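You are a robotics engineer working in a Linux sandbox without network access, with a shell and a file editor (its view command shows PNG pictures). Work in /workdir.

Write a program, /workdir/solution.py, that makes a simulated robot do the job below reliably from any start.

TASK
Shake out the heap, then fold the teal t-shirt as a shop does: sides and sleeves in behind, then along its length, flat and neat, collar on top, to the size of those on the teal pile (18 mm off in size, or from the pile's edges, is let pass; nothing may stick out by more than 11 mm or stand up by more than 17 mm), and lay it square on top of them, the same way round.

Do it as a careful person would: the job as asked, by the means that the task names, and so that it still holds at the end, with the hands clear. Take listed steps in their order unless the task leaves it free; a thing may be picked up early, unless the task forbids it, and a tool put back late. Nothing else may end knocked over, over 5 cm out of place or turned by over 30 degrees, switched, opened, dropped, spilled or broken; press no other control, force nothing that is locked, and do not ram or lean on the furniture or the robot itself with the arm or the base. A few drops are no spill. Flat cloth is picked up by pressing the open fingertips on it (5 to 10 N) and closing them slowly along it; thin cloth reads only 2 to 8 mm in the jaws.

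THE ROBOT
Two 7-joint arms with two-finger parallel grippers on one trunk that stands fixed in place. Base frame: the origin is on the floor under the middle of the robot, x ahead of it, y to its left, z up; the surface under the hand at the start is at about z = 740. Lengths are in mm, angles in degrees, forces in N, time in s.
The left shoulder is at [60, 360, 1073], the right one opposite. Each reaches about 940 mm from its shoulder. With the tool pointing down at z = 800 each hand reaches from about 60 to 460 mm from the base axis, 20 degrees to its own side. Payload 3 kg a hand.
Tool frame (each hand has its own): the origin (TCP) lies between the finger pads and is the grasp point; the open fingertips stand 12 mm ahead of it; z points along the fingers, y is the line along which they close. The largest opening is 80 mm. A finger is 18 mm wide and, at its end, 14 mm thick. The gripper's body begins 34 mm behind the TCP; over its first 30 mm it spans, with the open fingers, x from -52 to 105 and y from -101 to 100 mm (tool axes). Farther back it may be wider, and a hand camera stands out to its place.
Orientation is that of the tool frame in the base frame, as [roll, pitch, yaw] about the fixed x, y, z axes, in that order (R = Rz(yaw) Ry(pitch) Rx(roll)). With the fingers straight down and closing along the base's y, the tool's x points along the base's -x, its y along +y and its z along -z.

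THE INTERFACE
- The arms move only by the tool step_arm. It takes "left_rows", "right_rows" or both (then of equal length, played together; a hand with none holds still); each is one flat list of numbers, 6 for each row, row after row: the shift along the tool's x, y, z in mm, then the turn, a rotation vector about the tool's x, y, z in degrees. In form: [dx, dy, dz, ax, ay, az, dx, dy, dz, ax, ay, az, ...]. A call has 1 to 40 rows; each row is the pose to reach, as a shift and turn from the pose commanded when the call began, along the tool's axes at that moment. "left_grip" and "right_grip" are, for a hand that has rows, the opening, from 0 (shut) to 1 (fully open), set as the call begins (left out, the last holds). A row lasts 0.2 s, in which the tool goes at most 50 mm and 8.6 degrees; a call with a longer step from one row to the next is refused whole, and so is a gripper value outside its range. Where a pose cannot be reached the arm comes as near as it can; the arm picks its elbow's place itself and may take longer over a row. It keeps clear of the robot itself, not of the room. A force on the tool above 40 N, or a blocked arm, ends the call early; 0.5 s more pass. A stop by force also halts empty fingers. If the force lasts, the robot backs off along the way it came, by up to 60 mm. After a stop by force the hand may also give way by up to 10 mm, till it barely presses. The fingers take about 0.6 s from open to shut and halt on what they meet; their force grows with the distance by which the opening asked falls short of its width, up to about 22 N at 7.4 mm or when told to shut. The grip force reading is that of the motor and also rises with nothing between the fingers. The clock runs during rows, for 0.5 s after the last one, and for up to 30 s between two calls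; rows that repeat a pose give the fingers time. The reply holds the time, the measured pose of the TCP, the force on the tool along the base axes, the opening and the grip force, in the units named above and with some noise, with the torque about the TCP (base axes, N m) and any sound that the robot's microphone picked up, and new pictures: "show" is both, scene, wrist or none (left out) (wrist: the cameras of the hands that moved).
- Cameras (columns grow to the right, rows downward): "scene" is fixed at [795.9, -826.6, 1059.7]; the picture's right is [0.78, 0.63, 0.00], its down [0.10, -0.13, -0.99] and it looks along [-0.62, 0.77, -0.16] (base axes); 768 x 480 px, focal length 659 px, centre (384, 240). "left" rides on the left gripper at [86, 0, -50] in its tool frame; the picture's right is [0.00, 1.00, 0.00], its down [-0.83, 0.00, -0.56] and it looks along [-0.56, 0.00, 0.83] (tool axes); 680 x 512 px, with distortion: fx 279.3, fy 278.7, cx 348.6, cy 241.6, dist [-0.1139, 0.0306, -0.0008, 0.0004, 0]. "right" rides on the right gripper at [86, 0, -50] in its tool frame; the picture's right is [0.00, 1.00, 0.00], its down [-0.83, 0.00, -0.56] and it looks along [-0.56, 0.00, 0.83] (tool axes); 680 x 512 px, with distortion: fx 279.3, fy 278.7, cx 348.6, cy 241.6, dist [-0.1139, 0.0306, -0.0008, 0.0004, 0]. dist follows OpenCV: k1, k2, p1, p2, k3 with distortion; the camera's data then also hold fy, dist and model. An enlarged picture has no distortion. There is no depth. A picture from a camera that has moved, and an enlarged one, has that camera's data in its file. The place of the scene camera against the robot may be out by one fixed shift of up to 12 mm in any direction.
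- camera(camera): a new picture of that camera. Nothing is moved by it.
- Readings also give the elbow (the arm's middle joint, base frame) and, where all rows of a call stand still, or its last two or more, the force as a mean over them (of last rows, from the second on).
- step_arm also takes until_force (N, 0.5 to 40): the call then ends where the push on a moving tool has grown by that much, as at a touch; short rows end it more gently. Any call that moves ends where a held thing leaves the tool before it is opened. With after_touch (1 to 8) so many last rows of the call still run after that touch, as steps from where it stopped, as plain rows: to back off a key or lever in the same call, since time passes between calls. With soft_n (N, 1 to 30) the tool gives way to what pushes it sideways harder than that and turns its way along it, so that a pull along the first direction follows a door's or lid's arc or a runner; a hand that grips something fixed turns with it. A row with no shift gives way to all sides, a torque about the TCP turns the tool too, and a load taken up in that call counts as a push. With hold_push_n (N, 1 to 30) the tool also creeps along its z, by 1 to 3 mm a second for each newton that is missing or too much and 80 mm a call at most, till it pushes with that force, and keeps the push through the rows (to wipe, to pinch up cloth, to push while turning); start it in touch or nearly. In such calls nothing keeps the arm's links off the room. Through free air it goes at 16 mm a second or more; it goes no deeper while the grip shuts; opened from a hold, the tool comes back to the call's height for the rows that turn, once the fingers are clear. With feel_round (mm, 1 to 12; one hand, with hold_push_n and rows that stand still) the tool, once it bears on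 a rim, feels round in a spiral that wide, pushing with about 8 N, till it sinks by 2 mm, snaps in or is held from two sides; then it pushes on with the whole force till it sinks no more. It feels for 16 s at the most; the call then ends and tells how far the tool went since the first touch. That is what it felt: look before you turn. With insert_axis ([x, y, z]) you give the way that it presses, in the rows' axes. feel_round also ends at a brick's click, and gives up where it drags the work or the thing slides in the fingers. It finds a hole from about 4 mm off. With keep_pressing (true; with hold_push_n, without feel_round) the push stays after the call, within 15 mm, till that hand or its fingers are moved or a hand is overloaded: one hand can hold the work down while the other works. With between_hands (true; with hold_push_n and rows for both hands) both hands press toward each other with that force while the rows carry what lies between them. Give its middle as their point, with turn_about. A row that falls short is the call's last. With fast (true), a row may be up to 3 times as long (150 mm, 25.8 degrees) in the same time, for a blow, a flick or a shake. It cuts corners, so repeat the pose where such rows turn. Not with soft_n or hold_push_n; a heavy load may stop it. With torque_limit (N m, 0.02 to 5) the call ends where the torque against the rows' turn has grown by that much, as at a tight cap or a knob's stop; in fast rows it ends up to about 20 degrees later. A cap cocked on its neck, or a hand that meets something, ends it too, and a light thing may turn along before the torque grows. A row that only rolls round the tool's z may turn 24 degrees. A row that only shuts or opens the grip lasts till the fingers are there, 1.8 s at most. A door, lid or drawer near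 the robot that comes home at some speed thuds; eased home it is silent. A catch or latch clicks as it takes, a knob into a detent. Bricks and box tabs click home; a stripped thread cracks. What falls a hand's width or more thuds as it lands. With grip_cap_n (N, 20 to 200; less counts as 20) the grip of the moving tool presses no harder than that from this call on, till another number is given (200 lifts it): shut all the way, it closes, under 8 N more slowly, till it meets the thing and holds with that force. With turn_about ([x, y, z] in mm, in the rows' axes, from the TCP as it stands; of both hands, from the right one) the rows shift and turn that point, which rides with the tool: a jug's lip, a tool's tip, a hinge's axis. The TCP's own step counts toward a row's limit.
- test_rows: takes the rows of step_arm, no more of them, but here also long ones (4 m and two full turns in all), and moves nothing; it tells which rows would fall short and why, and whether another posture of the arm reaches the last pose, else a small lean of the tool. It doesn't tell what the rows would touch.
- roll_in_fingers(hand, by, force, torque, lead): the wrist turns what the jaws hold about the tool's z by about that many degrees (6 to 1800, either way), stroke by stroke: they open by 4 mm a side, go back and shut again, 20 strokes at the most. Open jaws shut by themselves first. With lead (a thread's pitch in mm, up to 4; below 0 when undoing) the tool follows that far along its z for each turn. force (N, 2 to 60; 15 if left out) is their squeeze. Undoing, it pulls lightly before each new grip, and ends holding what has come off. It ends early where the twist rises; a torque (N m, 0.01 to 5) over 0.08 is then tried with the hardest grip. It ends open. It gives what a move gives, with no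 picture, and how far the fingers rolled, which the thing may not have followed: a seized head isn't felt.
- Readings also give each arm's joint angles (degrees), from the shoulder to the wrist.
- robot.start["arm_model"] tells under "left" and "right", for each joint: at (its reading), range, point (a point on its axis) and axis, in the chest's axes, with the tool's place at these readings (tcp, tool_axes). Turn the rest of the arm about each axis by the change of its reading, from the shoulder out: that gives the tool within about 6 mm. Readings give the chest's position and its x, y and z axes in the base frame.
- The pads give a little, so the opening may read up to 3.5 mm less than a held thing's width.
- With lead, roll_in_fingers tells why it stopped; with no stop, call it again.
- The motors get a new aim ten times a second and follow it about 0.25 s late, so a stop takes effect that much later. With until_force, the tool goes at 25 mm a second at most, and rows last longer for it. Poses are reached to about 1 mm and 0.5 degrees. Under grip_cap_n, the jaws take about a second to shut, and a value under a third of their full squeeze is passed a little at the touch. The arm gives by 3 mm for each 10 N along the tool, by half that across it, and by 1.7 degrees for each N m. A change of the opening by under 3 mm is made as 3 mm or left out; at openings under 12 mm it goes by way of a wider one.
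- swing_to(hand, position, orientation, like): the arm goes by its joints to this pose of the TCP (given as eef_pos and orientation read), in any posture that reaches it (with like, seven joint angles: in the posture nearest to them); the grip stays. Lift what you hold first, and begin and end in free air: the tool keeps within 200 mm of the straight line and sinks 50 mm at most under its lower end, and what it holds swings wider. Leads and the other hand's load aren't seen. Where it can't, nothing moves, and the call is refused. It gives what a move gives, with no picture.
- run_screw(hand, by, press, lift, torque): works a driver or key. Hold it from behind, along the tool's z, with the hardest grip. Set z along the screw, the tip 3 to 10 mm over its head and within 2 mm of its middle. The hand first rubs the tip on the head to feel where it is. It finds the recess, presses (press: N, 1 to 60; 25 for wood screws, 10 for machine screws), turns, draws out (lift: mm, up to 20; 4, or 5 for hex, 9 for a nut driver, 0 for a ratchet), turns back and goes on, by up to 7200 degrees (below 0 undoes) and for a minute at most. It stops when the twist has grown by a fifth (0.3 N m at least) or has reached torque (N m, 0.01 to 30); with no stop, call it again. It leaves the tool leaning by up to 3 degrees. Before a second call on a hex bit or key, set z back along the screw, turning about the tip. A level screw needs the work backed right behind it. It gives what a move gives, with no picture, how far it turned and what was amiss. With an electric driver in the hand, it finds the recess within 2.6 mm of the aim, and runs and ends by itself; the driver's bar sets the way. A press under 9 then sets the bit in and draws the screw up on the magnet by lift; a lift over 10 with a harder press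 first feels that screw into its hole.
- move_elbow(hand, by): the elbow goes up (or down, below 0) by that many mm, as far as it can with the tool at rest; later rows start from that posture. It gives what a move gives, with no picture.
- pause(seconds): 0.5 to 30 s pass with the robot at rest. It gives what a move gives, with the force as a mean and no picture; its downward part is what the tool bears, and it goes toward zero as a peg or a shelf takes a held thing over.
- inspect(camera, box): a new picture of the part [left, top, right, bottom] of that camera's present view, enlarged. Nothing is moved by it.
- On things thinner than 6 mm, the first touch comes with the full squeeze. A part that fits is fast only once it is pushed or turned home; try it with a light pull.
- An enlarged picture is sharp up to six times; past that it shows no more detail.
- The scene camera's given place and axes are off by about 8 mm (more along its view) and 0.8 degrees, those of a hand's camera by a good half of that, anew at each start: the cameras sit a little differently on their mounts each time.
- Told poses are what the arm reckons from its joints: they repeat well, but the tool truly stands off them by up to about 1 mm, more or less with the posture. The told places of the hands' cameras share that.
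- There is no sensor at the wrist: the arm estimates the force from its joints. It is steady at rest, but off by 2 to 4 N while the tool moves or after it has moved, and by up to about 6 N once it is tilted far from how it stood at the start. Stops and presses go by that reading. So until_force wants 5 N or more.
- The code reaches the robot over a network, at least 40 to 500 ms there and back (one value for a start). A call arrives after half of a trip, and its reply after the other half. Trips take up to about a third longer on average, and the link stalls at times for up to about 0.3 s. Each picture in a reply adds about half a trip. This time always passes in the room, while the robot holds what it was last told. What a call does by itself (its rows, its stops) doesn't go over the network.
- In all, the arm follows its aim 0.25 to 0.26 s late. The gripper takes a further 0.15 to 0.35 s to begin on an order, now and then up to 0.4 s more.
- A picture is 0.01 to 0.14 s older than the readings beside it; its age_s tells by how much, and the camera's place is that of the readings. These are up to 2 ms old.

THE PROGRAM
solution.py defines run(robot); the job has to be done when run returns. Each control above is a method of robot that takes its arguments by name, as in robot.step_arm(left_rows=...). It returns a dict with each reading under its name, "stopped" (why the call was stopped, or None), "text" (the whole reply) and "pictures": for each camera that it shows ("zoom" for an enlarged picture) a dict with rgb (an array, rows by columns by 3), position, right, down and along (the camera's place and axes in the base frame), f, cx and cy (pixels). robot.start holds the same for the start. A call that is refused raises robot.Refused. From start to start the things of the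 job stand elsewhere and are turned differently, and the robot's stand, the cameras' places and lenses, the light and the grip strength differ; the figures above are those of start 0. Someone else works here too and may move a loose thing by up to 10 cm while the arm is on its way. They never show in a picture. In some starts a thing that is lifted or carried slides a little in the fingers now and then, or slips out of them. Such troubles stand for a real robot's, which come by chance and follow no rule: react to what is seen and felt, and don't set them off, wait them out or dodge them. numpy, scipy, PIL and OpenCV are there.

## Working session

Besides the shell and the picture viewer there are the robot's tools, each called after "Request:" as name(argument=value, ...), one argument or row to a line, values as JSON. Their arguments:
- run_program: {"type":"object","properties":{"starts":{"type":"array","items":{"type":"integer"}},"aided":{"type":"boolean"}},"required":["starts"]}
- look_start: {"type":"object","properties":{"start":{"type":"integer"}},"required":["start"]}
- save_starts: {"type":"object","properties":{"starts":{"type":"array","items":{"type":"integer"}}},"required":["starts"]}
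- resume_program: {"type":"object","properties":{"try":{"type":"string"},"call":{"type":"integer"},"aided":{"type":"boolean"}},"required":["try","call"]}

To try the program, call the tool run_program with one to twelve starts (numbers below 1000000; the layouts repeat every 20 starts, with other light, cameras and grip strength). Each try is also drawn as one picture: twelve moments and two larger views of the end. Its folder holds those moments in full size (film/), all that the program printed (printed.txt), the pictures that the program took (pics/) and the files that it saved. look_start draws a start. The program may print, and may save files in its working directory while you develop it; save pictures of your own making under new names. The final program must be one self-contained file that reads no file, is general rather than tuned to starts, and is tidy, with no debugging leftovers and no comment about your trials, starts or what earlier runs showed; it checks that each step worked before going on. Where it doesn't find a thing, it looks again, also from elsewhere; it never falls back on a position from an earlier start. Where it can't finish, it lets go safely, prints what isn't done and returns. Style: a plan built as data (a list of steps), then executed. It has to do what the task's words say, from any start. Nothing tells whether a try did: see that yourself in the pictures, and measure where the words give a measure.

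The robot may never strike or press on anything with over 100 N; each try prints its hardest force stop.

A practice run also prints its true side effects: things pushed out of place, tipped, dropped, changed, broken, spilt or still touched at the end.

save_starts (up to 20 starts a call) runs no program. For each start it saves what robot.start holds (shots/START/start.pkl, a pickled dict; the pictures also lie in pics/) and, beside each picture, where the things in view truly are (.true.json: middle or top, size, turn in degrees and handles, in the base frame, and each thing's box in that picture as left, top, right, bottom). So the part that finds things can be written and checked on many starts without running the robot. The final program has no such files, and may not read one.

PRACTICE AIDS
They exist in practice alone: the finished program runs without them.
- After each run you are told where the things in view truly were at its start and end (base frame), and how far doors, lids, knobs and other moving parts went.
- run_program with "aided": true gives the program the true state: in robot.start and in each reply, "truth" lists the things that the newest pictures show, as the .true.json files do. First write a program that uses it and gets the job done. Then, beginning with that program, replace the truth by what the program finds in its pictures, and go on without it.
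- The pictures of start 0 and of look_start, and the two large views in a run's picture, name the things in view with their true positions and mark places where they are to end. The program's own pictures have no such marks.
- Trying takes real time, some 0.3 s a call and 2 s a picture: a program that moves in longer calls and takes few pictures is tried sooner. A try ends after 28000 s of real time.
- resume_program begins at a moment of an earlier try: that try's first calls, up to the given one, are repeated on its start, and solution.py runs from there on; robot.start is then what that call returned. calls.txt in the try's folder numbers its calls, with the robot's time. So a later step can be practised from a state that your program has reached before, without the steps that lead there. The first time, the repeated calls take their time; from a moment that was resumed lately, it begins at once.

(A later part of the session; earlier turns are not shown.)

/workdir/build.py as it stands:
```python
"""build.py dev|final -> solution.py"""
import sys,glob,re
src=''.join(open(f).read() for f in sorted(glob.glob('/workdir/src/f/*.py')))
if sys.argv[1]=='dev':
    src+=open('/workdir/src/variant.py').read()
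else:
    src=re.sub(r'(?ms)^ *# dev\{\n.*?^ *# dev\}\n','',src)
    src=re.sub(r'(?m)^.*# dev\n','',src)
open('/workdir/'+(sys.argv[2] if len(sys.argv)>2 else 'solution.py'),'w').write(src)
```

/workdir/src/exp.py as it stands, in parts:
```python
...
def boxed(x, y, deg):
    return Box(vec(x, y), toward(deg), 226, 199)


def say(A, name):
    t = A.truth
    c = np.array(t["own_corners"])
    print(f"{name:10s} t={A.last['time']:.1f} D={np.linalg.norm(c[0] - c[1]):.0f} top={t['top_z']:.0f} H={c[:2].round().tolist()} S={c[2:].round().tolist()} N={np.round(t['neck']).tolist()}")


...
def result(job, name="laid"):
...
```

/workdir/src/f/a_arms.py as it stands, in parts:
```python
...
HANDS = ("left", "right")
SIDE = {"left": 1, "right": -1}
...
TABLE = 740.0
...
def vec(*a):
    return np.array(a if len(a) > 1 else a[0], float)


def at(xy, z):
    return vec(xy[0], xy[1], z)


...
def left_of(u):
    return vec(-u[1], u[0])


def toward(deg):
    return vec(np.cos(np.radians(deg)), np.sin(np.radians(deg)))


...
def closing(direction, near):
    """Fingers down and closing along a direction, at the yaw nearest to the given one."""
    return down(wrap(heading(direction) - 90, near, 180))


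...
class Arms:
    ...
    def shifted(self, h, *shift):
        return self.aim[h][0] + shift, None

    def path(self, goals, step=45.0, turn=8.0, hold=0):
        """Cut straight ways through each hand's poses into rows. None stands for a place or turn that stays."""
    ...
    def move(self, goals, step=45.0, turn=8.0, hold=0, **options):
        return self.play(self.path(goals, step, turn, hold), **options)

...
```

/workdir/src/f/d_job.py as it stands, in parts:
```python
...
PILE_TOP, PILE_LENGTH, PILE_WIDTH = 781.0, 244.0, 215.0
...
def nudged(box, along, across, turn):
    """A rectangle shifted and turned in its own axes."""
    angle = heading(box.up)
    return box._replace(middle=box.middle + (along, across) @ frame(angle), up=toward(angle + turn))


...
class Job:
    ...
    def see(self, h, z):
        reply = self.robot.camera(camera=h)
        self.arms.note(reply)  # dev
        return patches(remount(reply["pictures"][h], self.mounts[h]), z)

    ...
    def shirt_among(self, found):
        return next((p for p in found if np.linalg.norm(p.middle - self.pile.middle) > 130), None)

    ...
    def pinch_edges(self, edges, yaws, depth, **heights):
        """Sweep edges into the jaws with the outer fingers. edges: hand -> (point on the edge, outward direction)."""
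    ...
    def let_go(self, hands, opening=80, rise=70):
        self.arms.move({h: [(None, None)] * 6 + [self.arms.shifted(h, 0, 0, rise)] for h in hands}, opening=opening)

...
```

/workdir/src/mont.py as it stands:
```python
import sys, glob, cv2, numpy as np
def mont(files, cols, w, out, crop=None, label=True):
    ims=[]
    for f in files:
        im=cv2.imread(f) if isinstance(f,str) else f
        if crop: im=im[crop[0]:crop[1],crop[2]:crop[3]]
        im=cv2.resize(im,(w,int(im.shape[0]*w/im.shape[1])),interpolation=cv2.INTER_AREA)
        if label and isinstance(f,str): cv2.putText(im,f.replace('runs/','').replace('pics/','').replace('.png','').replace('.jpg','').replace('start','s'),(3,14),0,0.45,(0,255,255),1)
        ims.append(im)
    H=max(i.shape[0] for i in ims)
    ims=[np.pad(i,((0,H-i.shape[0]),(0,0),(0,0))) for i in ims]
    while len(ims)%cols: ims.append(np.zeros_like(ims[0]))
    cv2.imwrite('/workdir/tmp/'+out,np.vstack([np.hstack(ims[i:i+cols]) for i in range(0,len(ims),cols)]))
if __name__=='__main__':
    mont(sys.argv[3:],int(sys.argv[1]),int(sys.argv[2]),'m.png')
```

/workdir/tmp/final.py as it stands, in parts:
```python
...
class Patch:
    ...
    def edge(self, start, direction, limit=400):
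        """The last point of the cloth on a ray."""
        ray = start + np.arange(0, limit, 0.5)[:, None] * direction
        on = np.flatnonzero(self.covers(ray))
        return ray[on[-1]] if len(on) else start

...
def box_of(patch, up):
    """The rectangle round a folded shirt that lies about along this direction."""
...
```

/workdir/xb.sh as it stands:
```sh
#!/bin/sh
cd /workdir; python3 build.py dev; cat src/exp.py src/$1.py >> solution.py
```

```bash
cd /workdir; grep -n "^#\|^[A-Z]\|^calib" runs/021_start110/log.txt | cut -c1-200 | sed -n '1,12p;85,140p'; sed -n '278,298p' runs/021_start110/log.txt | cut -c1-200
```

```text
1:#2 calibrate:4  t=3.0 wall=4 stop=None
4:#3 calibrate:4  t=5.6 wall=8 stop=None
7:#4 calibrate:4  t=8.2 wall=11 stop=None
10:#5 calibrate:4  t=10.8 wall=15 stop=None
13:#6 calibrate:4  t=13.4 wall=19 stop=None
16:calibration 52 2067 [-1.5, -1.26, 8.46, -0.24, 0.15, 0.18, 1.18, 0.51, -7.39, -0.17, -0.12, 0.09]
17:#7 seek:3  t=25.6 wall=51 stop=None
21:#9 seek:3  t=28.1 wall=55 stop=None
25:PILE [ 481.2 -620.9] -9.4 [([480.0, -622.0, 771.0], -9.0, 0), ([489.0, -626.0, 750.0], -11.0, 0)]
27:#11 seek:3  t=31.0 wall=59 stop=None
30:#12 seek:3 SWING t=32.6 wall=61 stop=None
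32:#14 shake_out:3  t=35.4 wall=71 stop=None
226:#87 pinch:6  t=235.5 wall=1617 stop=None
229:#88 pinch:13  t=237.1 wall=1633 stop=None
232:#89 fold_length:13  t=242.1 wall=1689 stop=None
235:#90 fold_length:15  t=244.8 wall=1712 stop=None
238:#91 seek:3  t=249.4 wall=1722 stop=None
241:PACKET [660.  45.] -2.2 229 204 0.98 [1.0, 1.0, 2.0, 2.0]
242:#93 seek:3  t=253.9 wall=1727 stop=None
246:PILE [ 481.5 -621.1] -9.4 [([480.0, -622.0, 771.0], -9.0, 0), ([489.0, -626.0, 750.0], -11.0, 0)]
247:#95 slide_pile:12  t=257.6 wall=1731 stop=None
249:#96 slide_pile:13  t=261.4 wall=1734 stop=None
251:#97 slide_pile:15  t=275.4 wall=1760 stop=stopped in row 22 (right hand): the force on the tool changed by as much as was asked; the commanded pose now lies on the row's line, as far along as the 
253:#98 slide_pile:19  t=276.2 wall=1761 stop=None
255:#99 slide_pile:15  t=278.5 wall=1764 stop=stopped in row 3 (right hand): the force on the tool changed by as much as was asked; the commanded pose now lies on the row's line, as far along as the t
257:#100 slide_pile:19  t=279.4 wall=1764 stop=None
259:#101 slide_pile:15  t=285.6 wall=1773 stop=stopped in row 10 (right hand): the force on the tool changed by as much as was asked; the commanded pose now lies on the row's line, as far along as the
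261:#102 slide_pile:19  t=286.6 wall=1774 stop=None
263:#103 slide_pile:15  t=291.2 wall=1782 stop=stopped in row 7 (right hand): the force on the tool changed by as much as was asked; the commanded pose now lies on the row's line, as far along as the 
265:#104 slide_pile:19  t=292.0 wall=1783 stop=None
267:#105 slide_pile:15  t=294.7 wall=1786 stop=stopped in row 4 (right hand): the force on the tool changed by as much as was asked; the commanded pose now lies on the row's line, as far along as the 
269:#106 slide_pile:19  t=295.5 wall=1787 stop=None
271:#107 slide_pile:15  t=303.3 wall=1801 stop=stopped in row 12 (right hand): the force on the tool changed by as much as was asked; the commanded pose now lies on the row's line, as far along as the
273:#108 slide_pile:19  t=304.2 wall=1802 stop=None
275:#109 slide_pile:15  t=306.1 wall=1805 stop=None
277:#110 slide_pile:22  t=306.9 wall=1805 stop=None
279:#111 seek:3  t=311.2 wall=1810 stop=None
283:PILE [394.   54.9] 0.1 [([395.0, 55.0, 771.0], 0.0, 0), ([402.0, 49.0, 750.0], -3.0, 0)]
284:COURSE [389.  56.] -2.2
285:#113 seek:3  t=313.8 wall=1814 stop=None
288:PACKET [661.  46.] -2.1 229 204 0.98 [2.0, 1.0, 1.0, 2.0]
289:#115 pinch:5  t=318.6 wall=1828 stop=None
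292:#116 pinch:6  t=320.3 wall=1846 stop=None
295:#117 pinch:13  t=321.9 wall=1868 stop=None
298:#118 lay_on_pile:12  t=323.9 wall=1893 stop=None
301:#119 lay_on_pile:14  t=327.6 wall=1942 stop=None
304:#120 let_go:1  t=330.7 wall=1974 stop=None
307:#121 lay_on_pile:17  t=331.9 wall=1976 stop=None
310:#122 seek:3  t=336.0 wall=1980 stop=None
314:OUTLINE laid [-9.9, -0.5, 12.1, 1.5] [([372.0, 59.0, 771.0], -2.0, 0), ([400.0, 49.0, 750.0], -3.0, 0)]
315:#124 pat_flat:7  t=338.3 wall=1983 stop=None
317:#125 pat_flat:8  t=345.4 wall=2028 stop=None
319:#126 pat_flat:8  t=352.4 wall=2079 stop=None
321:#127 pat_flat:8  t=359.5 wall=2128 stop=None
323:#128 pat_flat:8  t=365.9 wall=2173 stop=None
325:#129 seek:3  t=368.1 wall=2178 stop=None
328:#131 pat_flat:15  t=370.4 wall=2183 stop=None
330:#132 pat_flat:16  t=375.3 wall=2211 stop=None
332:#133 pat_flat:16  t=380.1 wall=2229 stop=None
334:#134 seek:3  t=382.5 wall=2232 stop=None
338:OUTLINE smooth [-9.9, -0.5, 12.1, 1.5] [([372.0, 59.0, 771.0], -2.0, 0), ([400.0, 49.0, 750.0], -3.0, 0)]
339:FAILED pat it flat the shirt's edges lie [-10.0, -0.0, 12.0, 2.0] mm outside the pile's
340:#136 let_go:1  t=384.8 wall=2236 stop=None
343:#137 clear:10  t=386.1 wall=2237 stop=None
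345:#138 clear:10  t=389.7 wall=2241 stop=None
347:#139 clear:10 SWING t=391.6 wall=2242 stop=None
349:#140 seek:3  t=395.4 wall=2247 stop=None
353:PILE [382.8  54.1] 0.5 [([372.0, 59.0, 771.0], -2.0, 0), ([400.0, 49.0, 750.0], -3.0, 0)]
   r p=[373.8, -85.1, 756.0] err=0.6/0.9 F=[0.5, 2.7, 0.5] w=80.1 q=[52, 23, -7, 150, 18, 8, -56]
#111 seek:3  t=311.2 wall=1810 stop=None
   r p=[439.5, 56.5, 1099.8] err=1.8/0.5 F=[-0.9, 0.8, 1.9] w=80.1 q=[61, 14, -22, 95, 20, 92, 35]
   l p=[629.9, 479.6, 1030.3] err=0.5/0.1 F=[1.1, 0.3, 1.1] w=80.1 q=[-14, 8, 3, 114, 0, 58, -42]
   as_pile [394.   54.9] 0.1 227 201 0.95
PILE [394.   54.9] 0.1 [([395.0, 55.0, 771.0], 0.0, 0), ([402.0, 49.0, 750.0], -3.0, 0)]
COURSE [389.  56.] -2.2
#113 seek:3  t=313.8 wall=1814 stop=None
   r p=[599.9, 48.2, 1180.4] err=0.8/0.2 F=[-1.6, 1.2, 0.8] w=80.1 q=[40, 48, -20, 30, 24, 118, 34]
   l p=[630.1, 479.7, 1030.2] err=0.4/0.1 F=[-0.1, 1.3, 0.0] w=80.1 q=[-14, 8, 3, 114, 0, 58, -42]
PACKET [661.  46.] -2.1 229 204 0.98 [2.0, 1.0, 1.0, 2.0]
#115 pinch:5  t=318.6 wall=1828 stop=None
   l p=[559.4, 129.6, 769.9] err=1.7/0.1 F=[0.3, 2.0, -0.2] w=32.8 q=[9, 33, 14, 125, -19, 24, -54]
   r p=[554.6, -29.5, 770.1] err=0.1/0.3 F=[0.7, 1.6, 1.9] w=33.2 q=[44, 37, -10, 115, 12, 28, -62]
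#116 pinch:6  t=320.3 wall=1846 stop=None
   l p=[559.8, 129.0, 762.4] err=7.5/0.2 F=[0.4, 1.7, 3.2] w=32.8 q=[10, 34, 13, 124, -19, 24, -54]
   r p=[554.5, -29.1, 765.0] err=5.1/0.3 F=[0.4, 1.4, 3.3] w=33.2 q=[44, 38, -10, 115, 12, 28, -62]
#117 pinch:13  t=321.9 wall=1868 stop=None
   l p=[576.4, 128.6, 763.1] err=0.7/0.1 F=[0.4, 0.9, 6.0] w=6.6 q=[9, 36, 14, 121, -19, 25, -55]
   r p=[571.1, -29.2, 763.7] err=1.4/0.1 F=[-0.3, 1.5, 3.4] w=7.5 q=[43, 40, -10, 112, 12, 30, -63]
#118 lay_on_pile:12  t=323.9 wall=1893 stop=None
```

```bash
cd /workdir; cat src/zoom.py; cat src/x2.py | head -80; python3 src/zoom.py 6 $(for s in 100 101 103 106 108 110 111 112 115 116 118 119; do ls runs/021_start$s/dbg*measurepacket.png | tail -1; done)
```

```text
"""zoom.py cols files... : crop dbg plan views round the shirt"""
import sys,json,cv2,numpy as np; sys.path.insert(0,'/workdir/src')
from mont import mont
ims=[]
for f in sys.argv[2:]:
    t=json.load(open(f.replace('.png','.json'))); c=np.array(t['centre'][:2])
    im=cv2.imread(f.replace('dbg','raw')); k=np.arange(160,-160,-0.8)
    gx,gy=np.meshgrid(c[0]+k,c[1]+k,indexing='ij')
    o=cv2.remap(im,((700-gy)/2).astype('f4'),((950-gx)/2).astype('f4'),cv2.INTER_CUBIC)
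    o=np.clip(o.astype('f4')*1.5,0,255).astype('u1')
    for q,s in zip(t['own_corners']+[t['neck']],('H1','H2','S1','S2','N')):
        p=(int((c[1]+160-q[1])/0.8),int((c[0]+160-q[0])/0.8)); cv2.drawMarker(o,p,(255,255,255),0,6); cv2.putText(o,s,(p[0]+3,p[1]-3),0,0.4,(255,255,255))
    cv2.putText(o,f.replace('runs/','').replace('start','s')[:-4]+f" z{t['top_z']:.0f}",(3,14),0,0.45,(0,255,255),1)
    ims.append(o)
mont(ims,int(sys.argv[1]),400,'m.png')


def fold_q(self, depth=33):
    A = self.arms
    strip = self.look(TABLE + 7)
    say(A, "strip")
    middle, up, length, width = box_of(strip, vec(-1, 0))
    print("strip", middle.round(), heading(up), length, width)
    line = middle - 4 * up
    edges = {h: (strip.edge(middle - s * 78 * left_of(up), up), up) for h, s in SIDE.items()}
    self.pinch_edges(edges, ACROSS, depth)
    ways, inward, rest, short = {}, -up, TABLE + 34, 3
    for h in HANDS:
        p = A.aim[h][0]
        radius = (line - p[:2]) @ inward + 1
        ways[h] = []
        for angle in np.linspace(0, 180 - short, 13)[1:]:
            c, s = toward(angle)
            ways[h].append((at(p[:2] + inward * radius * (1 - c), p[2] + 0.85 * radius * s + (rest - p[2]) * angle / 180), closing(inward, ACROSS[h])))
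    for a in range(0, 12, 3):
        A.move({h: ways[h][a:a + 3] for h in HANDS}, step=30, show="scene"); say(A, "arc")
    self.let_go(HANDS, 50)
    box = self.box = box_of(self.look(TABLE + 14, (line[0] + 130, line[1], 1180)), inward)
    say(A, "packet")
    print(box)


def fetch_q(self, gap=35):
    box = self.box
    self.measure_pile()
    self.home = self.pile
    way = course(self.pile, self.pile._replace(middle=box.middle - (box.length / 2 + gap + PILE_LENGTH / 2) * box.up, up=box.up))
    print("goal", way[-1], 1 / sharpest(way))
    self.slide_pile(way, 0)
    print("pile", self.pile, self.arms.boxes)


def drag_q(self):
    A, pile, (middle, up, _, _) = self.arms, self.pile, self.box
    apart, deep = 79, 26
    edges = {h: (self.shirt.edge(middle + s * apart * left_of(up), -up), -up) for h, s in SIDE.items()}
    self.pinch_edges(edges, ACROSS, deep, slant=0, top=TABLE + 8)

    def over(h, ahead, height, slant=0):
        place = pile.middle + vec(deep / 2 - PILE_LENGTH / 2 + 4 + ahead, SIDE[h] * apart) @ frame(heading(pile.up))
        return at(place, PILE_TOP + height), lean(closing(pile.up, ACROSS[h]), pile.up, slant)

    A.move({h: [A.shifted(h, 0, 0, 70), over(h, 230, 70)] for h in HANDS}, step=30, show="scene"); say(A, "lift")
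    for w in ((150, 55), (70, 42), (0, 28)):
        A.move({h: over(h, *w) for h in HANDS}, step=20, show="scene"); say(A, "drag")
    self.let_go(HANDS, 64)
    A.move({h: A.shifted(h, 90, 60 * s, 40) for h, s in SIDE.items()})
    result(self)


def run(robot):
    job, s = Job(robot), STATES[14]
    job.mounts = dict(zip(HANDS, map(vec, s["mounts"])))
    job.pile = boxed(*s["home"])
    fold_q(job)
    fetch_q(job)
    drag_q(job)
    job.pat_flat()
    result(job, "smooth")
    job.return_pile()
```

View /workdir/tmp/m.png

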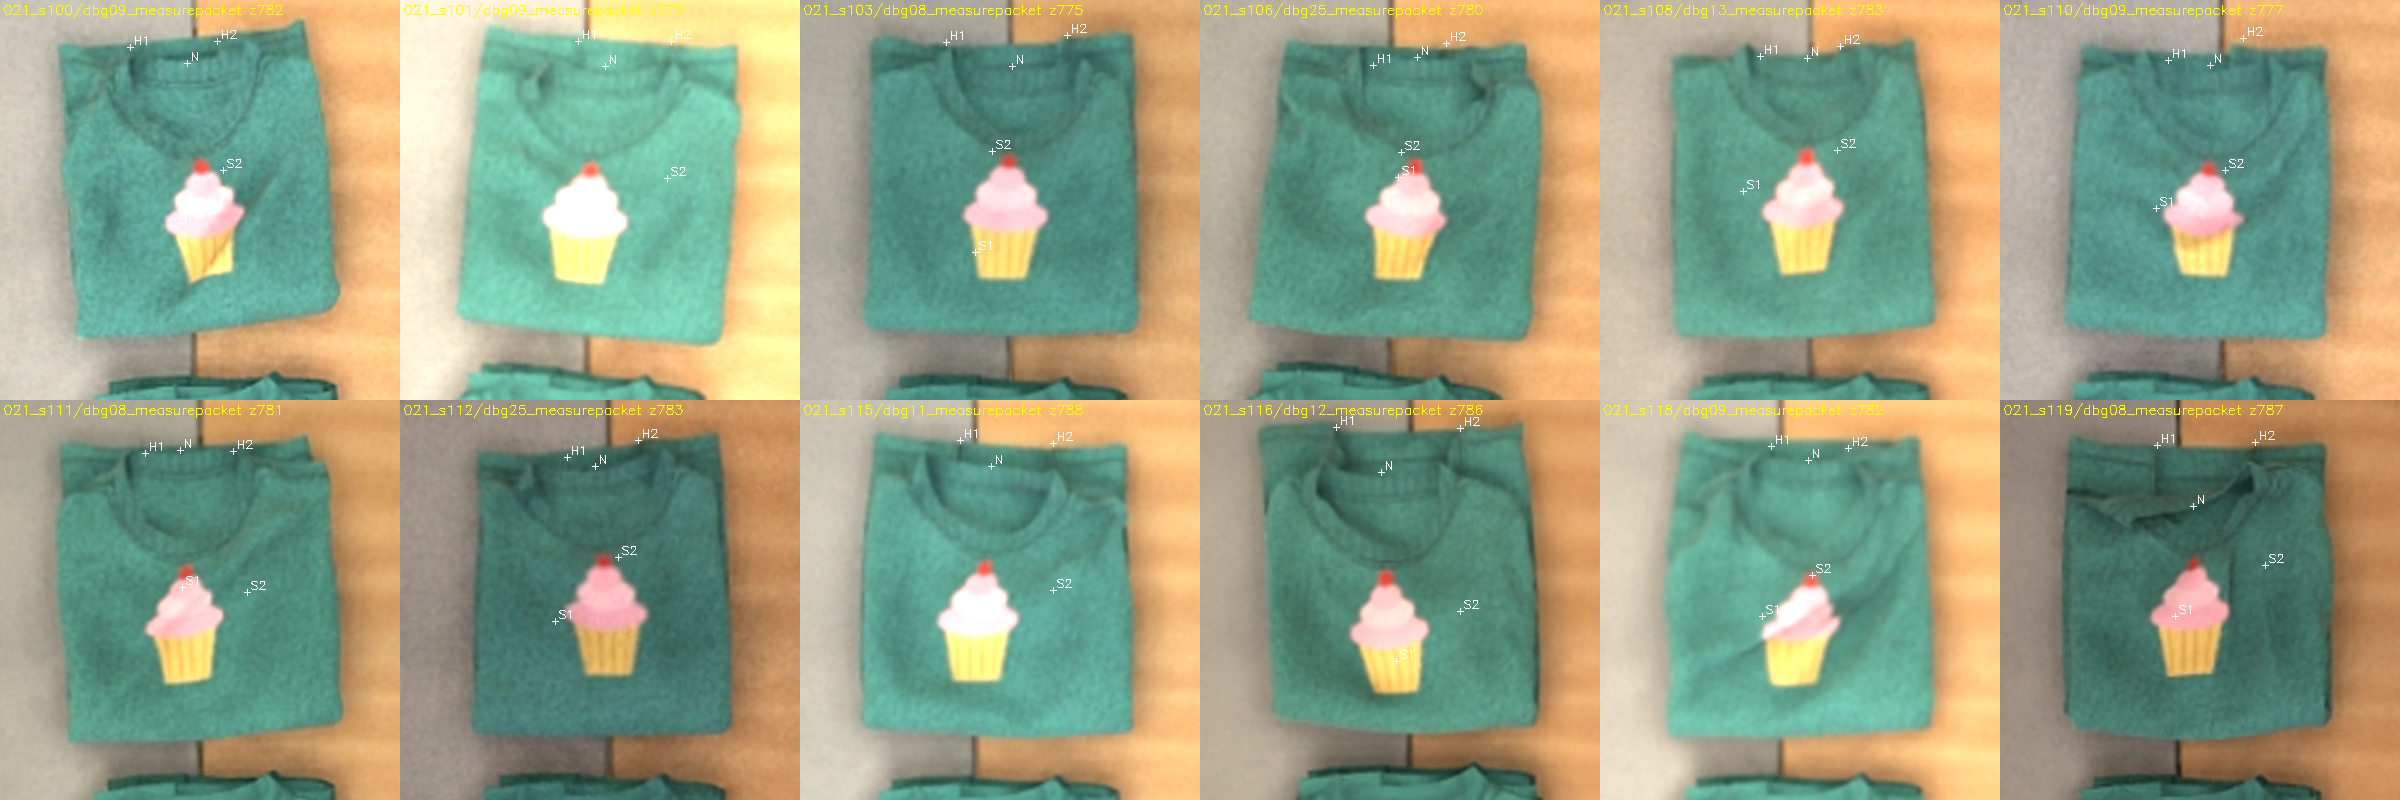

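```bash
cd /workdir; cat > src/x4.py <<'EOF'


WAY = [[(230, 70)], [(150, 55)], [(110, 48)], [(70, 42)], [(35, 35)], [(0, 28)]]
DEEP, STEP = 26, 20


def run(robot):
    job = Job(robot)
    A = job.arms
    m = [-1.5, -1.26, 8.46, -0.24, 0.15, 0.18, 1.18, 0.51, -7.39, -0.17, -0.12, 0.09]
    job.mounts = dict(zip(HANDS, vec(m).reshape(2, 6)))
    job.pile, job.home = boxed(394, 54.9, 0.1), boxed(481.5, -621.1, -9.4)
    job.shirt = job.shirt_among(job.see("right", TABLE + 18))
    middle, up, _, _ = job.packet = box_of(job.shirt, toward(-2))
    say(A, "packet")
    pile, apart, deep = job.pile, 79, DEEP
    job.pinch_edges({h: (job.shirt.edge(middle + s * apart * left_of(up), -up), -up) for h, s in SIDE.items()},
                    ACROSS, deep, top=TABLE + 8)

    def over(h, ahead, height):
        place = nudged(pile, deep / 2 - PILE_LENGTH / 2 + 4 + ahead, SIDE[h] * apart, 0).middle
        return at(place, PILE_TOP + height), closing(pile.up, ACROSS[h])

    for k, leg in enumerate(WAY):
        A.move({h: [A.shifted(h, 0, 0, 70)] * (k == 0) + [over(h, *w) for w in leg] for h in HANDS}, step=STEP if k else 30, show="scene")
        say(A, str(leg[-1])); print("      ", A.boxes, A.last["left_force"], A.last["right_force"])
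    job.let_go(HANDS, 64)
    A.move({h: A.shifted(h, 90, 60 * s, 40) for h, s in SIDE.items()})
    result(job)
    print("      ", A.boxes)
EOF
./xb.sh x4
```

```text
(no output)
```

Request:
resume_program(
  try="runs/021_start110",
  call=112,
  aided=true,
)

```text
start 110: the program ran to its end; ended at 340 s after 14 calls; force stops 0; side effects: class pile was pushed out of place; picture: runs/022_start110/film.png
truly, at the start (base frame, mm): teal t-shirt middle [497.0, -275.0, 775.0], its own corners (two of the hem, then the upper outer ends) [[416.0, -270.0, 742.0], [492.0, -252.0, 741.0], [514.0, -373.0, 741.0], [436.0, -202.0, 743.0]], the middle of its top edge [588.0, -328.0, 741.0], 17% lying open; folded teal t-shirt middle [480.0, -622.0, 771.0], turned -99.0 degrees; folded teal t-shirt middle [489.0, -626.0, 750.0], turned -101.0 degrees
truly, at the end (base frame, mm): teal t-shirt middle [380.0, 56.0, 793.0], its own corners (two of the hem, then the upper outer ends) [[499.0, 89.0, 788.0], [514.0, 35.0, 789.0], [376.0, 91.0, 790.0], [405.0, 33.0, 794.0]], the middle of its top edge [483.0, 46.0, 790.0], 28% lying open; folded teal t-shirt middle [380.0, 58.0, 771.0], turned -92.0 degrees; folded teal t-shirt middle [398.0, 50.0, 750.0], turned -93.0 degrees; icing leaflet middle [937.0, 397.0, 873.0], turned -90.0 degrees
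packet     t=313.8 D=62 top=777 H=[[766.0, 70.0, 753.0], [783.0, 10.0, 752.0]] S=[[647.0, 80.0, 750.0], [678.0, 25.0, 751.0]] N=[762.0, 37.0, 748.0]
(230, 70)  t=323.5 D=57 top=856 H=[[677.0, 80.0, 750.0], [698.0, 27.0, 752.0]] S=[[561.0, 89.0, 761.0], [589.0, 34.0, 752.0]] N=[671.0, 48.0, 749.0]
       [([395.0, 55.0, 771.0], 0.0, 0), ([402.0, 49.0, 750.0], -3.0, 0)] [0.9, 0.3, 0.6] [-0.2, 2.2, 1.2]
(150, 55)  t=325.2 D=58 top=841 H=[[622.0, 83.0, 749.0], [643.0, 29.0, 752.0]] S=[[517.0, 91.0, 781.0], [537.0, 33.0, 767.0]] N=[615.0, 49.0, 750.0]
       [([391.0, 56.0, 771.0], 0.0, 0), ([401.0, 49.0, 750.0], -3.0, 0)] [1.2, 0.7, 0.9] [0.7, 0.2, 2.0]
(110, 48)  t=326.6 D=59 top=835 H=[[584.0, 85.0, 749.0], [605.0, 30.0, 752.0]] S=[[481.0, 91.0, 791.0], [509.0, 34.0, 788.0]] N=[575.0, 48.0, 751.0]
       [([381.0, 58.0, 771.0], -2.0, 0), ([398.0, 50.0, 750.0], -3.0, 0)] [0.5, 1.4, 0.9] [2.0, 1.7, 2.5]
(70, 42)   t=328.1 D=60 top=829 H=[[546.0, 88.0, 749.0], [569.0, 33.0, 750.0]] S=[[442.0, 92.0, 790.0], [473.0, 33.0, 795.0]] N=[537.0, 47.0, 760.0]
       [([380.0, 58.0, 771.0], -1.0, 0), ([398.0, 50.0, 750.0], -3.0, 0)] [1.5, 1.0, 1.7] [-0.3, 1.7, 0.7]
(35, 35)   t=329.2 D=60 top=822 H=[[525.0, 91.0, 765.0], [533.0, 32.0, 755.0]] S=[[408.0, 91.0, 790.0], [438.0, 33.0, 794.0]] N=[514.0, 45.0, 783.0]
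       [([380.0, 58.0, 771.0], -1.0, 0), ([398.0, 50.0, 750.0], -3.0, 0)] [2.0, 0.8, 1.5] [0.3, 2.0, 1.3]
(0, 28)    t=330.4 D=56 top=816 H=[[498.0, 89.0, 789.0], [513.0, 35.0, 789.0]] S=[[375.0, 91.0, 790.0], [405.0, 33.0, 794.0]] N=[482.0, 46.0, 790.0]
       [([380.0, 58.0, 771.0], -2.0, 0), ([398.0, 50.0, 750.0], -3.0, 0)] [1.9, 0.8, 1.7] [0.2, 2.6, 1.0]
laid       t=339.9 D=56 top=818 H=[[499.0, 89.0, 788.0], [514.0, 35.0, 789.0]] S=[[376.0, 91.0, 790.0], [405.0, 33.0, 794.0]] N=[483.0, 46.0, 790.0]
   spans [-126. -107.] [116. 111.] corners [[-115.0, 105.0, 794.0], [-118.0, -96.0, 794.0], [121.0, -88.0, 769.0], [118.0, 103.0, 785.0]]
       [([380.0, 58.0, 771.0], -2.0, 0), ([398.0, 50.0, 750.0], -3.0, 0)]
```

```bash
cd /workdir; sed -i 's/^WAY = .*/WAY = [[(240, 110)], [(160, 135)], [(115, 125)], [(70, 90)], [(35, 55)], [(0, 28)]]/' src/x4.py; ./xb.sh x4
```

```text
(no output)
```

Request:
resume_program(
  try="runs/021_start110",
  call=112,
  aided=true,
)

```text
start 110: the program ran to its end; ended at 341 s after 14 calls; force stops 0; side effects: class pile was pushed out of place; picture: runs/023_start110/film.png
truly, at the start (base frame, mm): teal t-shirt middle [497.0, -275.0, 775.0], its own corners (two of the hem, then the upper outer ends) [[416.0, -270.0, 742.0], [492.0, -252.0, 741.0], [514.0, -373.0, 741.0], [436.0, -202.0, 743.0]], the middle of its top edge [588.0, -328.0, 741.0], 17% lying open; folded teal t-shirt middle [480.0, -622.0, 771.0], turned -99.0 degrees; folded teal t-shirt middle [489.0, -626.0, 750.0], turned -101.0 degrees
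truly, at the end (base frame, mm): teal t-shirt middle [380.0, 53.0, 793.0], its own corners (two of the hem, then the upper outer ends) [[497.0, 82.0, 789.0], [512.0, 31.0, 794.0], [374.0, 89.0, 791.0], [406.0, 32.0, 794.0]], the middle of its top edge [484.0, 43.0, 789.0], 28% lying open; folded teal t-shirt middle [395.0, 55.0, 771.0], turned -90.0 degrees; folded teal t-shirt middle [402.0, 49.0, 750.0], turned -93.0 degrees; icing leaflet middle [937.0, 397.0, 873.0], turned -90.0 degrees
packet     t=313.8 D=62 top=777 H=[[766.0, 70.0, 753.0], [783.0, 10.0, 752.0]] S=[[647.0, 80.0, 750.0], [678.0, 25.0, 751.0]] N=[762.0, 37.0, 748.0]
(240, 110) t=323.2 D=55 top=897 H=[[648.0, 77.0, 750.0], [668.0, 26.0, 752.0]] S=[[549.0, 90.0, 788.0], [566.0, 33.0, 769.0]] N=[641.0, 46.0, 748.0]
       [([395.0, 55.0, 771.0], 0.0, 0), ([402.0, 49.0, 750.0], -3.0, 0)] [1.4, 1.4, 1.4] [0.3, 2.9, -0.8]
(160, 135) t=324.9 D=58 top=923 H=[[571.0, 81.0, 748.0], [591.0, 27.0, 751.0]] S=[[481.0, 90.0, 819.0], [508.0, 33.0, 802.0]] N=[564.0, 46.0, 749.0]
       [([395.0, 55.0, 771.0], 0.0, 0), ([402.0, 49.0, 750.0], -3.0, 0)] [1.7, 1.9, 0.8] [1.8, 2.6, 1.3]
(115, 125) t=326.2 D=54 top=913 H=[[551.0, 80.0, 749.0], [572.0, 30.0, 748.0]] S=[[452.0, 90.0, 818.0], [480.0, 32.0, 804.0]] N=[547.0, 44.0, 761.0]
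       [([395.0, 55.0, 771.0], 0.0, 0), ([402.0, 49.0, 750.0], -3.0, 0)] [0.6, 0.7, 1.6] [0.5, 2.8, -0.1]
(70, 90)   t=327.5 D=53 top=878 H=[[537.0, 83.0, 763.0], [547.0, 32.0, 754.0]] S=[[425.0, 90.0, 799.0], [456.0, 32.0, 794.0]] N=[534.0, 45.0, 780.0]
       [([395.0, 55.0, 771.0], 0.0, 0), ([402.0, 49.0, 750.0], -3.0, 0)] [1.2, 1.3, 0.2] [0.4, 1.1, -0.5]
(35, 55)   t=329.2 D=54 top=843 H=[[524.0, 83.0, 781.0], [537.0, 31.0, 774.0]] S=[[402.0, 90.0, 791.0], [434.0, 32.0, 794.0]] N=[514.0, 44.0, 790.0]
       [([395.0, 55.0, 771.0], 0.0, 0), ([402.0, 49.0, 750.0], -3.0, 0)] [1.7, -0.2, 0.8] [0.6, 1.5, 1.2]
(0, 28)    t=330.6 D=53 top=817 H=[[496.0, 82.0, 789.0], [511.0, 31.0, 794.0]] S=[[374.0, 89.0, 790.0], [405.0, 32.0, 794.0]] N=[483.0, 43.0, 790.0]
       [([395.0, 55.0, 771.0], 0.0, 0), ([402.0, 49.0, 750.0], -3.0, 0)] [2.1, 0.7, 2.7] [0.3, 1.2, 2.4]
laid       t=340.9 D=53 top=817 H=[[497.0, 82.0, 789.0], [512.0, 31.0, 794.0]] S=[[374.0, 89.0, 791.0], [406.0, 32.0, 794.0]] N=[484.0, 43.0, 789.0]
   spans [-120. -109.] [122. 103.] corners [[-114.0, 104.0, 794.0], [-119.0, -97.0, 796.0], [126.0, -97.0, 784.0], [117.0, 100.0, 794.0]]
       [([395.0, 55.0, 771.0], 0.0, 0), ([402.0, 49.0, 750.0], -3.0, 0)]
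```

```bash
cd /workdir; ls runs/023_start110/pics; cat src/mont.py
```

```text
146_right.json
146_right.png
150_scene.json
150_scene.png
151_scene.json
151_scene.png
152_scene.json
152_scene.png
153_scene.json
153_scene.png
154_scene.json
154_scene.png
155_scene.json
155_scene.png
159_right.json
159_right.png
import sys, glob, cv2, numpy as np
def mont(files, cols, w, out, crop=None, label=True):
    ims=[]
    for f in files:
        im=cv2.imread(f) if isinstance(f,str) else f
        if crop: im=im[crop[0]:crop[1],crop[2]:crop[3]]
        im=cv2.resize(im,(w,int(im.shape[0]*w/im.shape[1])),interpolation=cv2.INTER_AREA)
        if label and isinstance(f,str): cv2.putText(im,f.replace('runs/','').replace('pics/','').replace('.png','').replace('.jpg','').replace('start','s'),(3,14),0,0.45,(0,255,255),1)
        ims.append(im)
    H=max(i.shape[0] for i in ims)
    ims=[np.pad(i,((0,H-i.shape[0]),(0,0),(0,0))) for i in ims]
    while len(ims)%cols: ims.append(np.zeros_like(ims[0]))
    cv2.imwrite('/workdir/tmp/'+out,np.vstack([np.hstack(ims[i:i+cols]) for i in range(0,len(ims),cols)]))
if __name__=='__main__':
    mont(sys.argv[3:],int(sys.argv[1]),int(sys.argv[2]),'m.png')
```

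```bash
cd /workdir; python3 - <<'EOF'
import sys,glob; sys.path.insert(0,'src')
from mont import mont
import cv2
fs=sorted(glob.glob('runs/023_start110/pics/*scene.png'))
ims=[cv2.imread(f)[150:420,330:768] for f in fs]+[cv2.imread('runs/023_start110/pics/159_right.png')]
mont(ims,4,480,'m.png')
EOF
```

```text
(no output)
```

View /workdir/tmp/m.png

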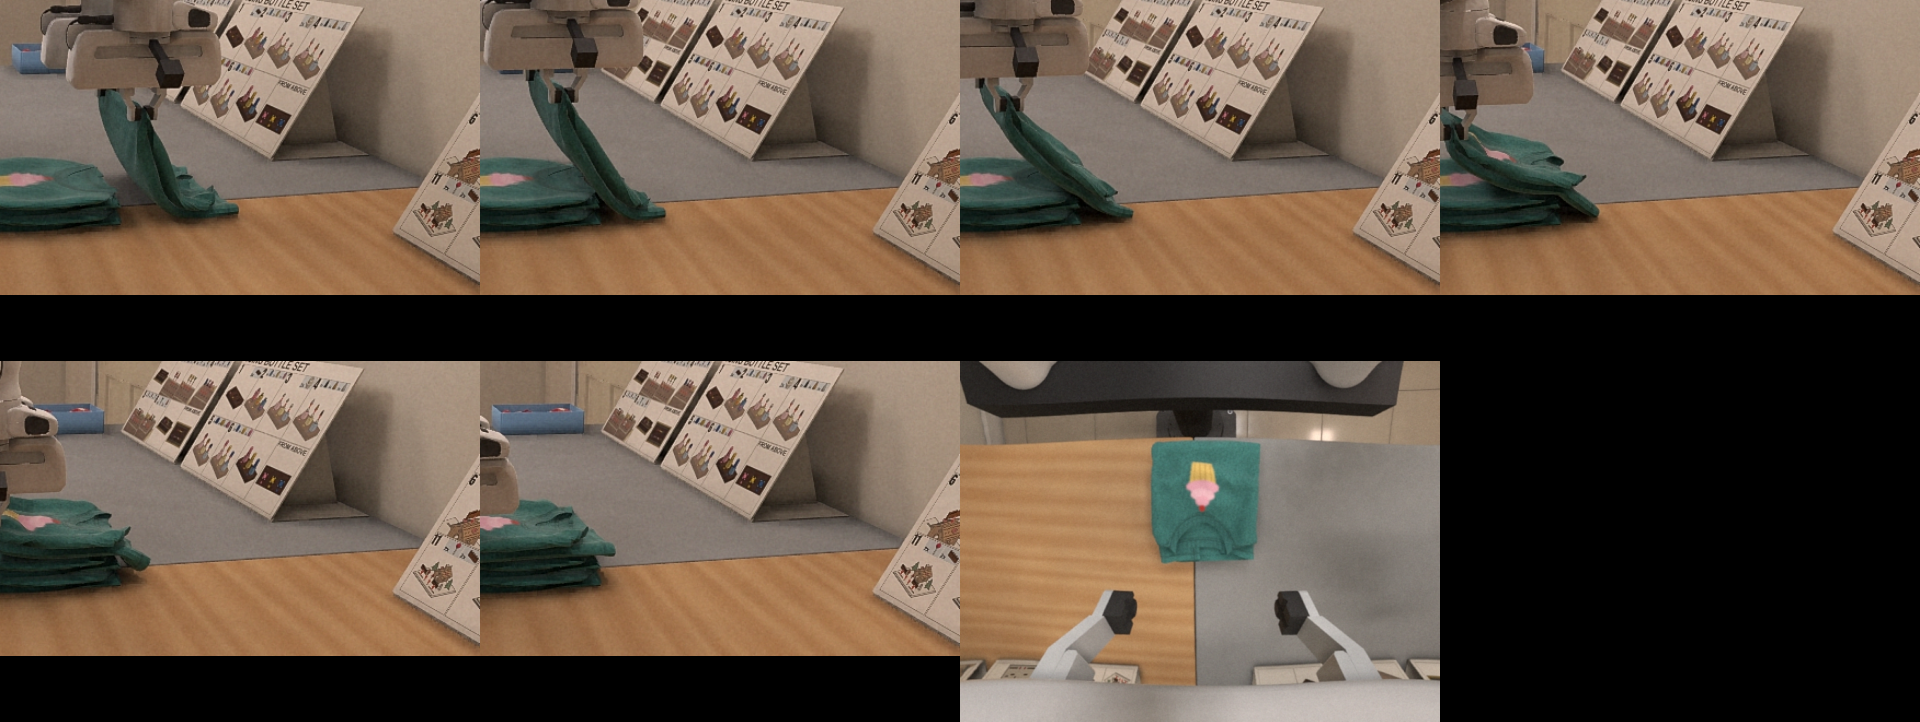

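```bash
cd /workdir; sed -i 's/^WAY = .*/WAY = [[(240, 110)], [(160, 135), (115, 125), (70, 90), (35, 55), (0, 28)]]/; s/^DEEP, STEP.*/DEEP, STEP = 18, 20/' src/x4.py; ./xb.sh x4
```

```text
(no output)
```

Request:
resume_program(
  try="runs/021_start110",
  call=112,
  aided=true,
)

```text
start 110: the program ran to its end; ended at 337 s after 10 calls; force stops 0; side effects: class pile was pushed out of place; picture: runs/024_start110/film.png
truly, at the start (base frame, mm): teal t-shirt middle [497.0, -275.0, 775.0], its own corners (two of the hem, then the upper outer ends) [[416.0, -270.0, 742.0], [492.0, -252.0, 741.0], [514.0, -373.0, 741.0], [436.0, -202.0, 743.0]], the middle of its top edge [588.0, -328.0, 741.0], 17% lying open; folded teal t-shirt middle [480.0, -622.0, 771.0], turned -99.0 degrees; folded teal t-shirt middle [489.0, -626.0, 750.0], turned -101.0 degrees
truly, at the end (base frame, mm): teal t-shirt middle [385.0, 54.0, 793.0], its own corners (two of the hem, then the upper outer ends) [[500.0, 83.0, 790.0], [514.0, 31.0, 794.0], [379.0, 89.0, 790.0], [412.0, 34.0, 793.0]], the middle of its top edge [492.0, 46.0, 789.0], 29% lying open; folded teal t-shirt middle [395.0, 55.0, 771.0], turned -90.0 degrees; folded teal t-shirt middle [402.0, 49.0, 750.0], turned -93.0 degrees; icing leaflet middle [937.0, 397.0, 873.0], turned -90.0 degrees
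packet     t=313.8 D=62 top=777 H=[[766.0, 70.0, 753.0], [783.0, 10.0, 752.0]] S=[[647.0, 80.0, 750.0], [678.0, 25.0, 751.0]] N=[762.0, 37.0, 748.0]
(240, 110) t=323.6 D=55 top=892 H=[[648.0, 78.0, 750.0], [668.0, 27.0, 752.0]] S=[[545.0, 90.0, 781.0], [565.0, 34.0, 761.0]] N=[644.0, 48.0, 746.0]
       [([395.0, 55.0, 771.0], 0.0, 0), ([402.0, 49.0, 750.0], -3.0, 0)] [0.3, -0.7, 0.3] [1.0, 2.0, 2.4]
(0, 28)    t=328.0 D=54 top=817 H=[[500.0, 83.0, 790.0], [514.0, 31.0, 795.0]] S=[[378.0, 89.0, 790.0], [411.0, 34.0, 793.0]] N=[491.0, 46.0, 789.0]
       [([395.0, 55.0, 771.0], 0.0, 0), ([402.0, 49.0, 750.0], -3.0, 0)] [1.1, 1.2, 2.2] [0.4, 2.2, 2.1]
laid       t=337.0 D=54 top=816 H=[[500.0, 83.0, 790.0], [514.0, 31.0, 794.0]] S=[[379.0, 89.0, 790.0], [412.0, 34.0, 793.0]] N=[492.0, 46.0, 789.0]
   spans [-118. -109.] [124. 105.] corners [[-109.0, 103.0, 784.0], [-113.0, -106.0, 795.0], [128.0, -96.0, 781.0], [120.0, 101.0, 791.0]]
       [([395.0, 55.0, 771.0], 0.0, 0), ([402.0, 49.0, 750.0], -3.0, 0)]
```

```bash
cd /workdir; sed -i 's/^DEEP, STEP.*/DEEP, STEP = 40, 20/' src/x4.py; ./xb.sh x4
```

```text
(no output)
```

Request:
resume_program(
  try="runs/021_start110",
  call=112,
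  aided=true,
)

```text
start 110: the program ran to its end; ended at 338 s after 10 calls; force stops 0; side effects: class pile was pushed out of place; picture: runs/025_start110/film.png
truly, at the start (base frame, mm): teal t-shirt middle [497.0, -275.0, 775.0], its own corners (two of the hem, then the upper outer ends) [[416.0, -270.0, 742.0], [492.0, -252.0, 741.0], [514.0, -373.0, 741.0], [436.0, -202.0, 743.0]], the middle of its top edge [588.0, -328.0, 741.0], 17% lying open; folded teal t-shirt middle [480.0, -622.0, 771.0], turned -99.0 degrees; folded teal t-shirt middle [489.0, -626.0, 750.0], turned -101.0 degrees
truly, at the end (base frame, mm): teal t-shirt middle [381.0, 58.0, 793.0], its own corners (two of the hem, then the upper outer ends) [[496.0, 90.0, 789.0], [514.0, 41.0, 794.0], [375.0, 92.0, 791.0], [409.0, 37.0, 794.0]], the middle of its top edge [485.0, 54.0, 789.0], 28% lying open; folded teal t-shirt middle [395.0, 55.0, 771.0], turned -90.0 degrees; folded teal t-shirt middle [402.0, 49.0, 750.0], turned -93.0 degrees; icing leaflet middle [937.0, 397.0, 873.0], turned -90.0 degrees
packet     t=313.8 D=62 top=777 H=[[766.0, 70.0, 753.0], [783.0, 10.0, 752.0]] S=[[647.0, 80.0, 750.0], [678.0, 25.0, 751.0]] N=[762.0, 37.0, 748.0]
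(240, 110) t=324.8 D=53 top=901 H=[[645.0, 86.0, 750.0], [667.0, 38.0, 751.0]] S=[[549.0, 91.0, 796.0], [567.0, 38.0, 770.0]] N=[639.0, 57.0, 746.0]
       [([395.0, 55.0, 771.0], 0.0, 0), ([402.0, 49.0, 750.0], -3.0, 0)] [1.7, 1.6, 1.5] [-0.2, 1.4, 1.8]
(0, 28)    t=329.1 D=52 top=821 H=[[496.0, 90.0, 790.0], [514.0, 41.0, 794.0]] S=[[375.0, 92.0, 790.0], [408.0, 37.0, 795.0]] N=[484.0, 54.0, 790.0]
       [([395.0, 55.0, 771.0], 0.0, 0), ([402.0, 49.0, 750.0], -3.0, 0)] [2.3, 0.2, 1.7] [-0.5, 0.9, 1.6]
laid       t=337.8 D=52 top=819 H=[[496.0, 90.0, 789.0], [514.0, 41.0, 794.0]] S=[[375.0, 92.0, 791.0], [409.0, 37.0, 794.0]] N=[485.0, 54.0, 789.0]
   spans [-118. -105.] [126. 117.] corners [[-117.0, 103.0, 803.0], [-104.0, -105.0, 807.0], [131.0, -86.0, 784.0], [115.0, 106.0, 795.0]]
       [([395.0, 55.0, 771.0], 0.0, 0), ([402.0, 49.0, 750.0], -3.0, 0)]
```

```bash
cd /workdir; sed -i 's/^DEEP, STEP.*/DEEP, STEP = 24, 20/' src/x4.py; cat >> src/x4.py <<'EOF'
    R = closing(left_of(pile.up), 0)
    for z0, spots in PATS:
        rows = []
        for s, t in spots:
            q = pile.middle + s * pile.up + t * left_of(pile.up)
            rows += [(at(q, PILE_TOP + z), R) for z in (61, 61, z0, z0, z0, 61, 61)]
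        A.move({"right": (rows[0][0] + (0, 0, 30), R)}, opening=44)
        A.move({"right": rows}, step=30, show="scene")
        say(A, f"{z0} {spots[0][0]}")
    result(job, "smooth")
    print("      ", A.boxes)


def grid(ss, first=0):
    return [(s, t) for k, s in enumerate(ss) for t in ((29, -29) if (k + first) % 2 else (-58, 58))]


PATS = [(26, grid((-100, -70))), (26, grid((-40, -10))), (26, grid((20, 50))), (26, grid((80, 102))),
        (21, grid((-100, -70), 1)), (21, grid((-40, -10), 1)), (21, grid((20, 50), 1)), (21, grid((80, 102), 1))]
EOF
./xb.sh x4
```

```text
(no output)
```

Request:
resume_program(
  try="runs/021_start110",
  call=112,
  aided=true,
)

```text
start 110: the program ran to its end; ended at 429 s after 36 calls; force stops 0; side effects: class pile was pushed out of place; picture: runs/026_start110/film.png
truly, at the start (base frame, mm): teal t-shirt middle [497.0, -275.0, 775.0], its own corners (two of the hem, then the upper outer ends) [[416.0, -270.0, 742.0], [492.0, -252.0, 741.0], [514.0, -373.0, 741.0], [436.0, -202.0, 743.0]], the middle of its top edge [588.0, -328.0, 741.0], 17% lying open; folded teal t-shirt middle [480.0, -622.0, 771.0], turned -99.0 degrees; folded teal t-shirt middle [489.0, -626.0, 750.0], turned -101.0 degrees
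truly, at the end (base frame, mm): teal t-shirt middle [382.0, 56.0, 791.0], its own corners (two of the hem, then the upper outer ends) [[499.0, 91.0, 788.0], [514.0, 39.0, 794.0], [376.0, 91.0, 789.0], [411.0, 33.0, 794.0]], the middle of its top edge [488.0, 45.0, 790.0], 30% lying open; folded teal t-shirt middle [395.0, 55.0, 771.0], turned -90.0 degrees; folded teal t-shirt middle [402.0, 49.0, 750.0], turned -93.0 degrees; icing leaflet middle [937.0, 397.0, 873.0], turned -90.0 degrees
52.0]] S=[[647.0, 80.0, 750.0], [678.0, 25.0, 751.0]] N=[762.0, 37.0, 748.0]
(240, 110) t=324.5 D=54 top=894 H=[[651.0, 77.0, 748.0], [671.0, 27.0, 752.0]] S=[[550.0, 89.0, 785.0], [567.0, 32.0, 766.0]] N=[644.0, 46.0, 751.0]
       [([395.0, 55.0, 771.0], 0.0, 0), ([402.0, 49.0, 750.0], -3.0, 0)] [0.1, -0.5, -0.5] [1.6, 2.3, 0.9]
(0, 28)    t=328.6 D=53 top=818 H=[[497.0, 88.0, 788.0], [514.0, 38.0, 795.0]] S=[[376.0, 92.0, 790.0], [406.0, 34.0, 794.0]] N=[485.0, 44.0, 791.0]
       [([395.0, 55.0, 771.0], 0.0, 0), ([402.0, 49.0, 750.0], -3.0, 0)] [1.5, 0.4, 2.9] [1.1, 2.0, 2.2]
laid       t=338.1 D=53 top=816 H=[[498.0, 88.0, 788.0], [514.0, 38.0, 794.0]] S=[[376.0, 92.0, 791.0], [407.0, 35.0, 794.0]] N=[485.0, 44.0, 791.0]
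   spans [-118. -107.] [124. 105.] corners [[-110.0, 105.0, 785.0], [-117.0, -95.0, 793.0], [130.0, -89.0, 782.0], [116.0, 107.0, 793.0]]
       [([395.0, 55.0, 771.0], 0.0, 0), ([402.0, 49.0, 750.0], -3.0, 0)]
26 -100    t=350.1 D=53 top=816 H=[[498.0, 88.0, 788.0], [514.0, 38.0, 794.0]] S=[[376.0, 92.0, 791.0], [407.0, 35.0, 794.0]] N=[485.0, 44.0, 791.0]
26 -40     t=360.9 D=53 top=815 H=[[498.0, 88.0, 788.0], [514.0, 38.0, 794.0]] S=[[376.0, 92.0, 790.0], [409.0, 34.0, 795.0]] N=[485.0, 44.0, 791.0]
26 20      t=371.8 D=54 top=815 H=[[498.0, 89.0, 788.0], [514.0, 38.0, 794.0]] S=[[376.0, 92.0, 790.0], [409.0, 33.0, 794.0]] N=[487.0, 44.0, 791.0]
26 80      t=382.5 D=54 top=811 H=[[498.0, 89.0, 788.0], [514.0, 38.0, 794.0]] S=[[376.0, 92.0, 790.0], [409.0, 33.0, 794.0]] N=[487.0, 45.0, 791.0]
21 -100    t=394.0 D=54 top=812 H=[[498.0, 89.0, 788.0], [514.0, 38.0, 794.0]] S=[[376.0, 92.0, 790.0], [409.0, 33.0, 794.0]] N=[487.0, 45.0, 791.0]
21 -40     t=404.7 D=55 top=810 H=[[498.0, 90.0, 788.0], [514.0, 38.0, 794.0]] S=[[376.0, 91.0, 789.0], [410.0, 33.0, 794.0]] N=[487.0, 45.0, 791.0]
21 20      t=415.4 D=55 top=810 H=[[499.0, 91.0, 788.0], [514.0, 38.0, 794.0]] S=[[376.0, 91.0, 789.0], [411.0, 33.0, 794.0]] N=[488.0, 45.0, 791.0]
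21 80      t=426.1 D=54 top=810 H=[[499.0, 91.0, 788.0], [514.0, 39.0, 794.0]] S=[[376.0, 91.0, 789.0], [411.0, 33.0, 794.0]] N=[488.0, 45.0, 790.0]
smooth     t=428.4 D=54 top=810 H=[[499.0, 91.0, 788.0], [514.0, 39.0, 794.0]] S=[[376.0, 91.0, 789.0], [411.0, 33.0, 794.0]] N=[488.0, 45.0, 790.0]
   spans [-122. -107.] [124. 107.] corners [[-115.0, 104.0, 793.0], [-114.0, -102.0, 790.0], [130.0, -89.0, 779.0], [117.0, 108.0, 790.0]]
       [([395.0, 55.0, 771.0], 0.0, 0), ([402.0, 49.0, 750.0], -3.0, 0)]
```

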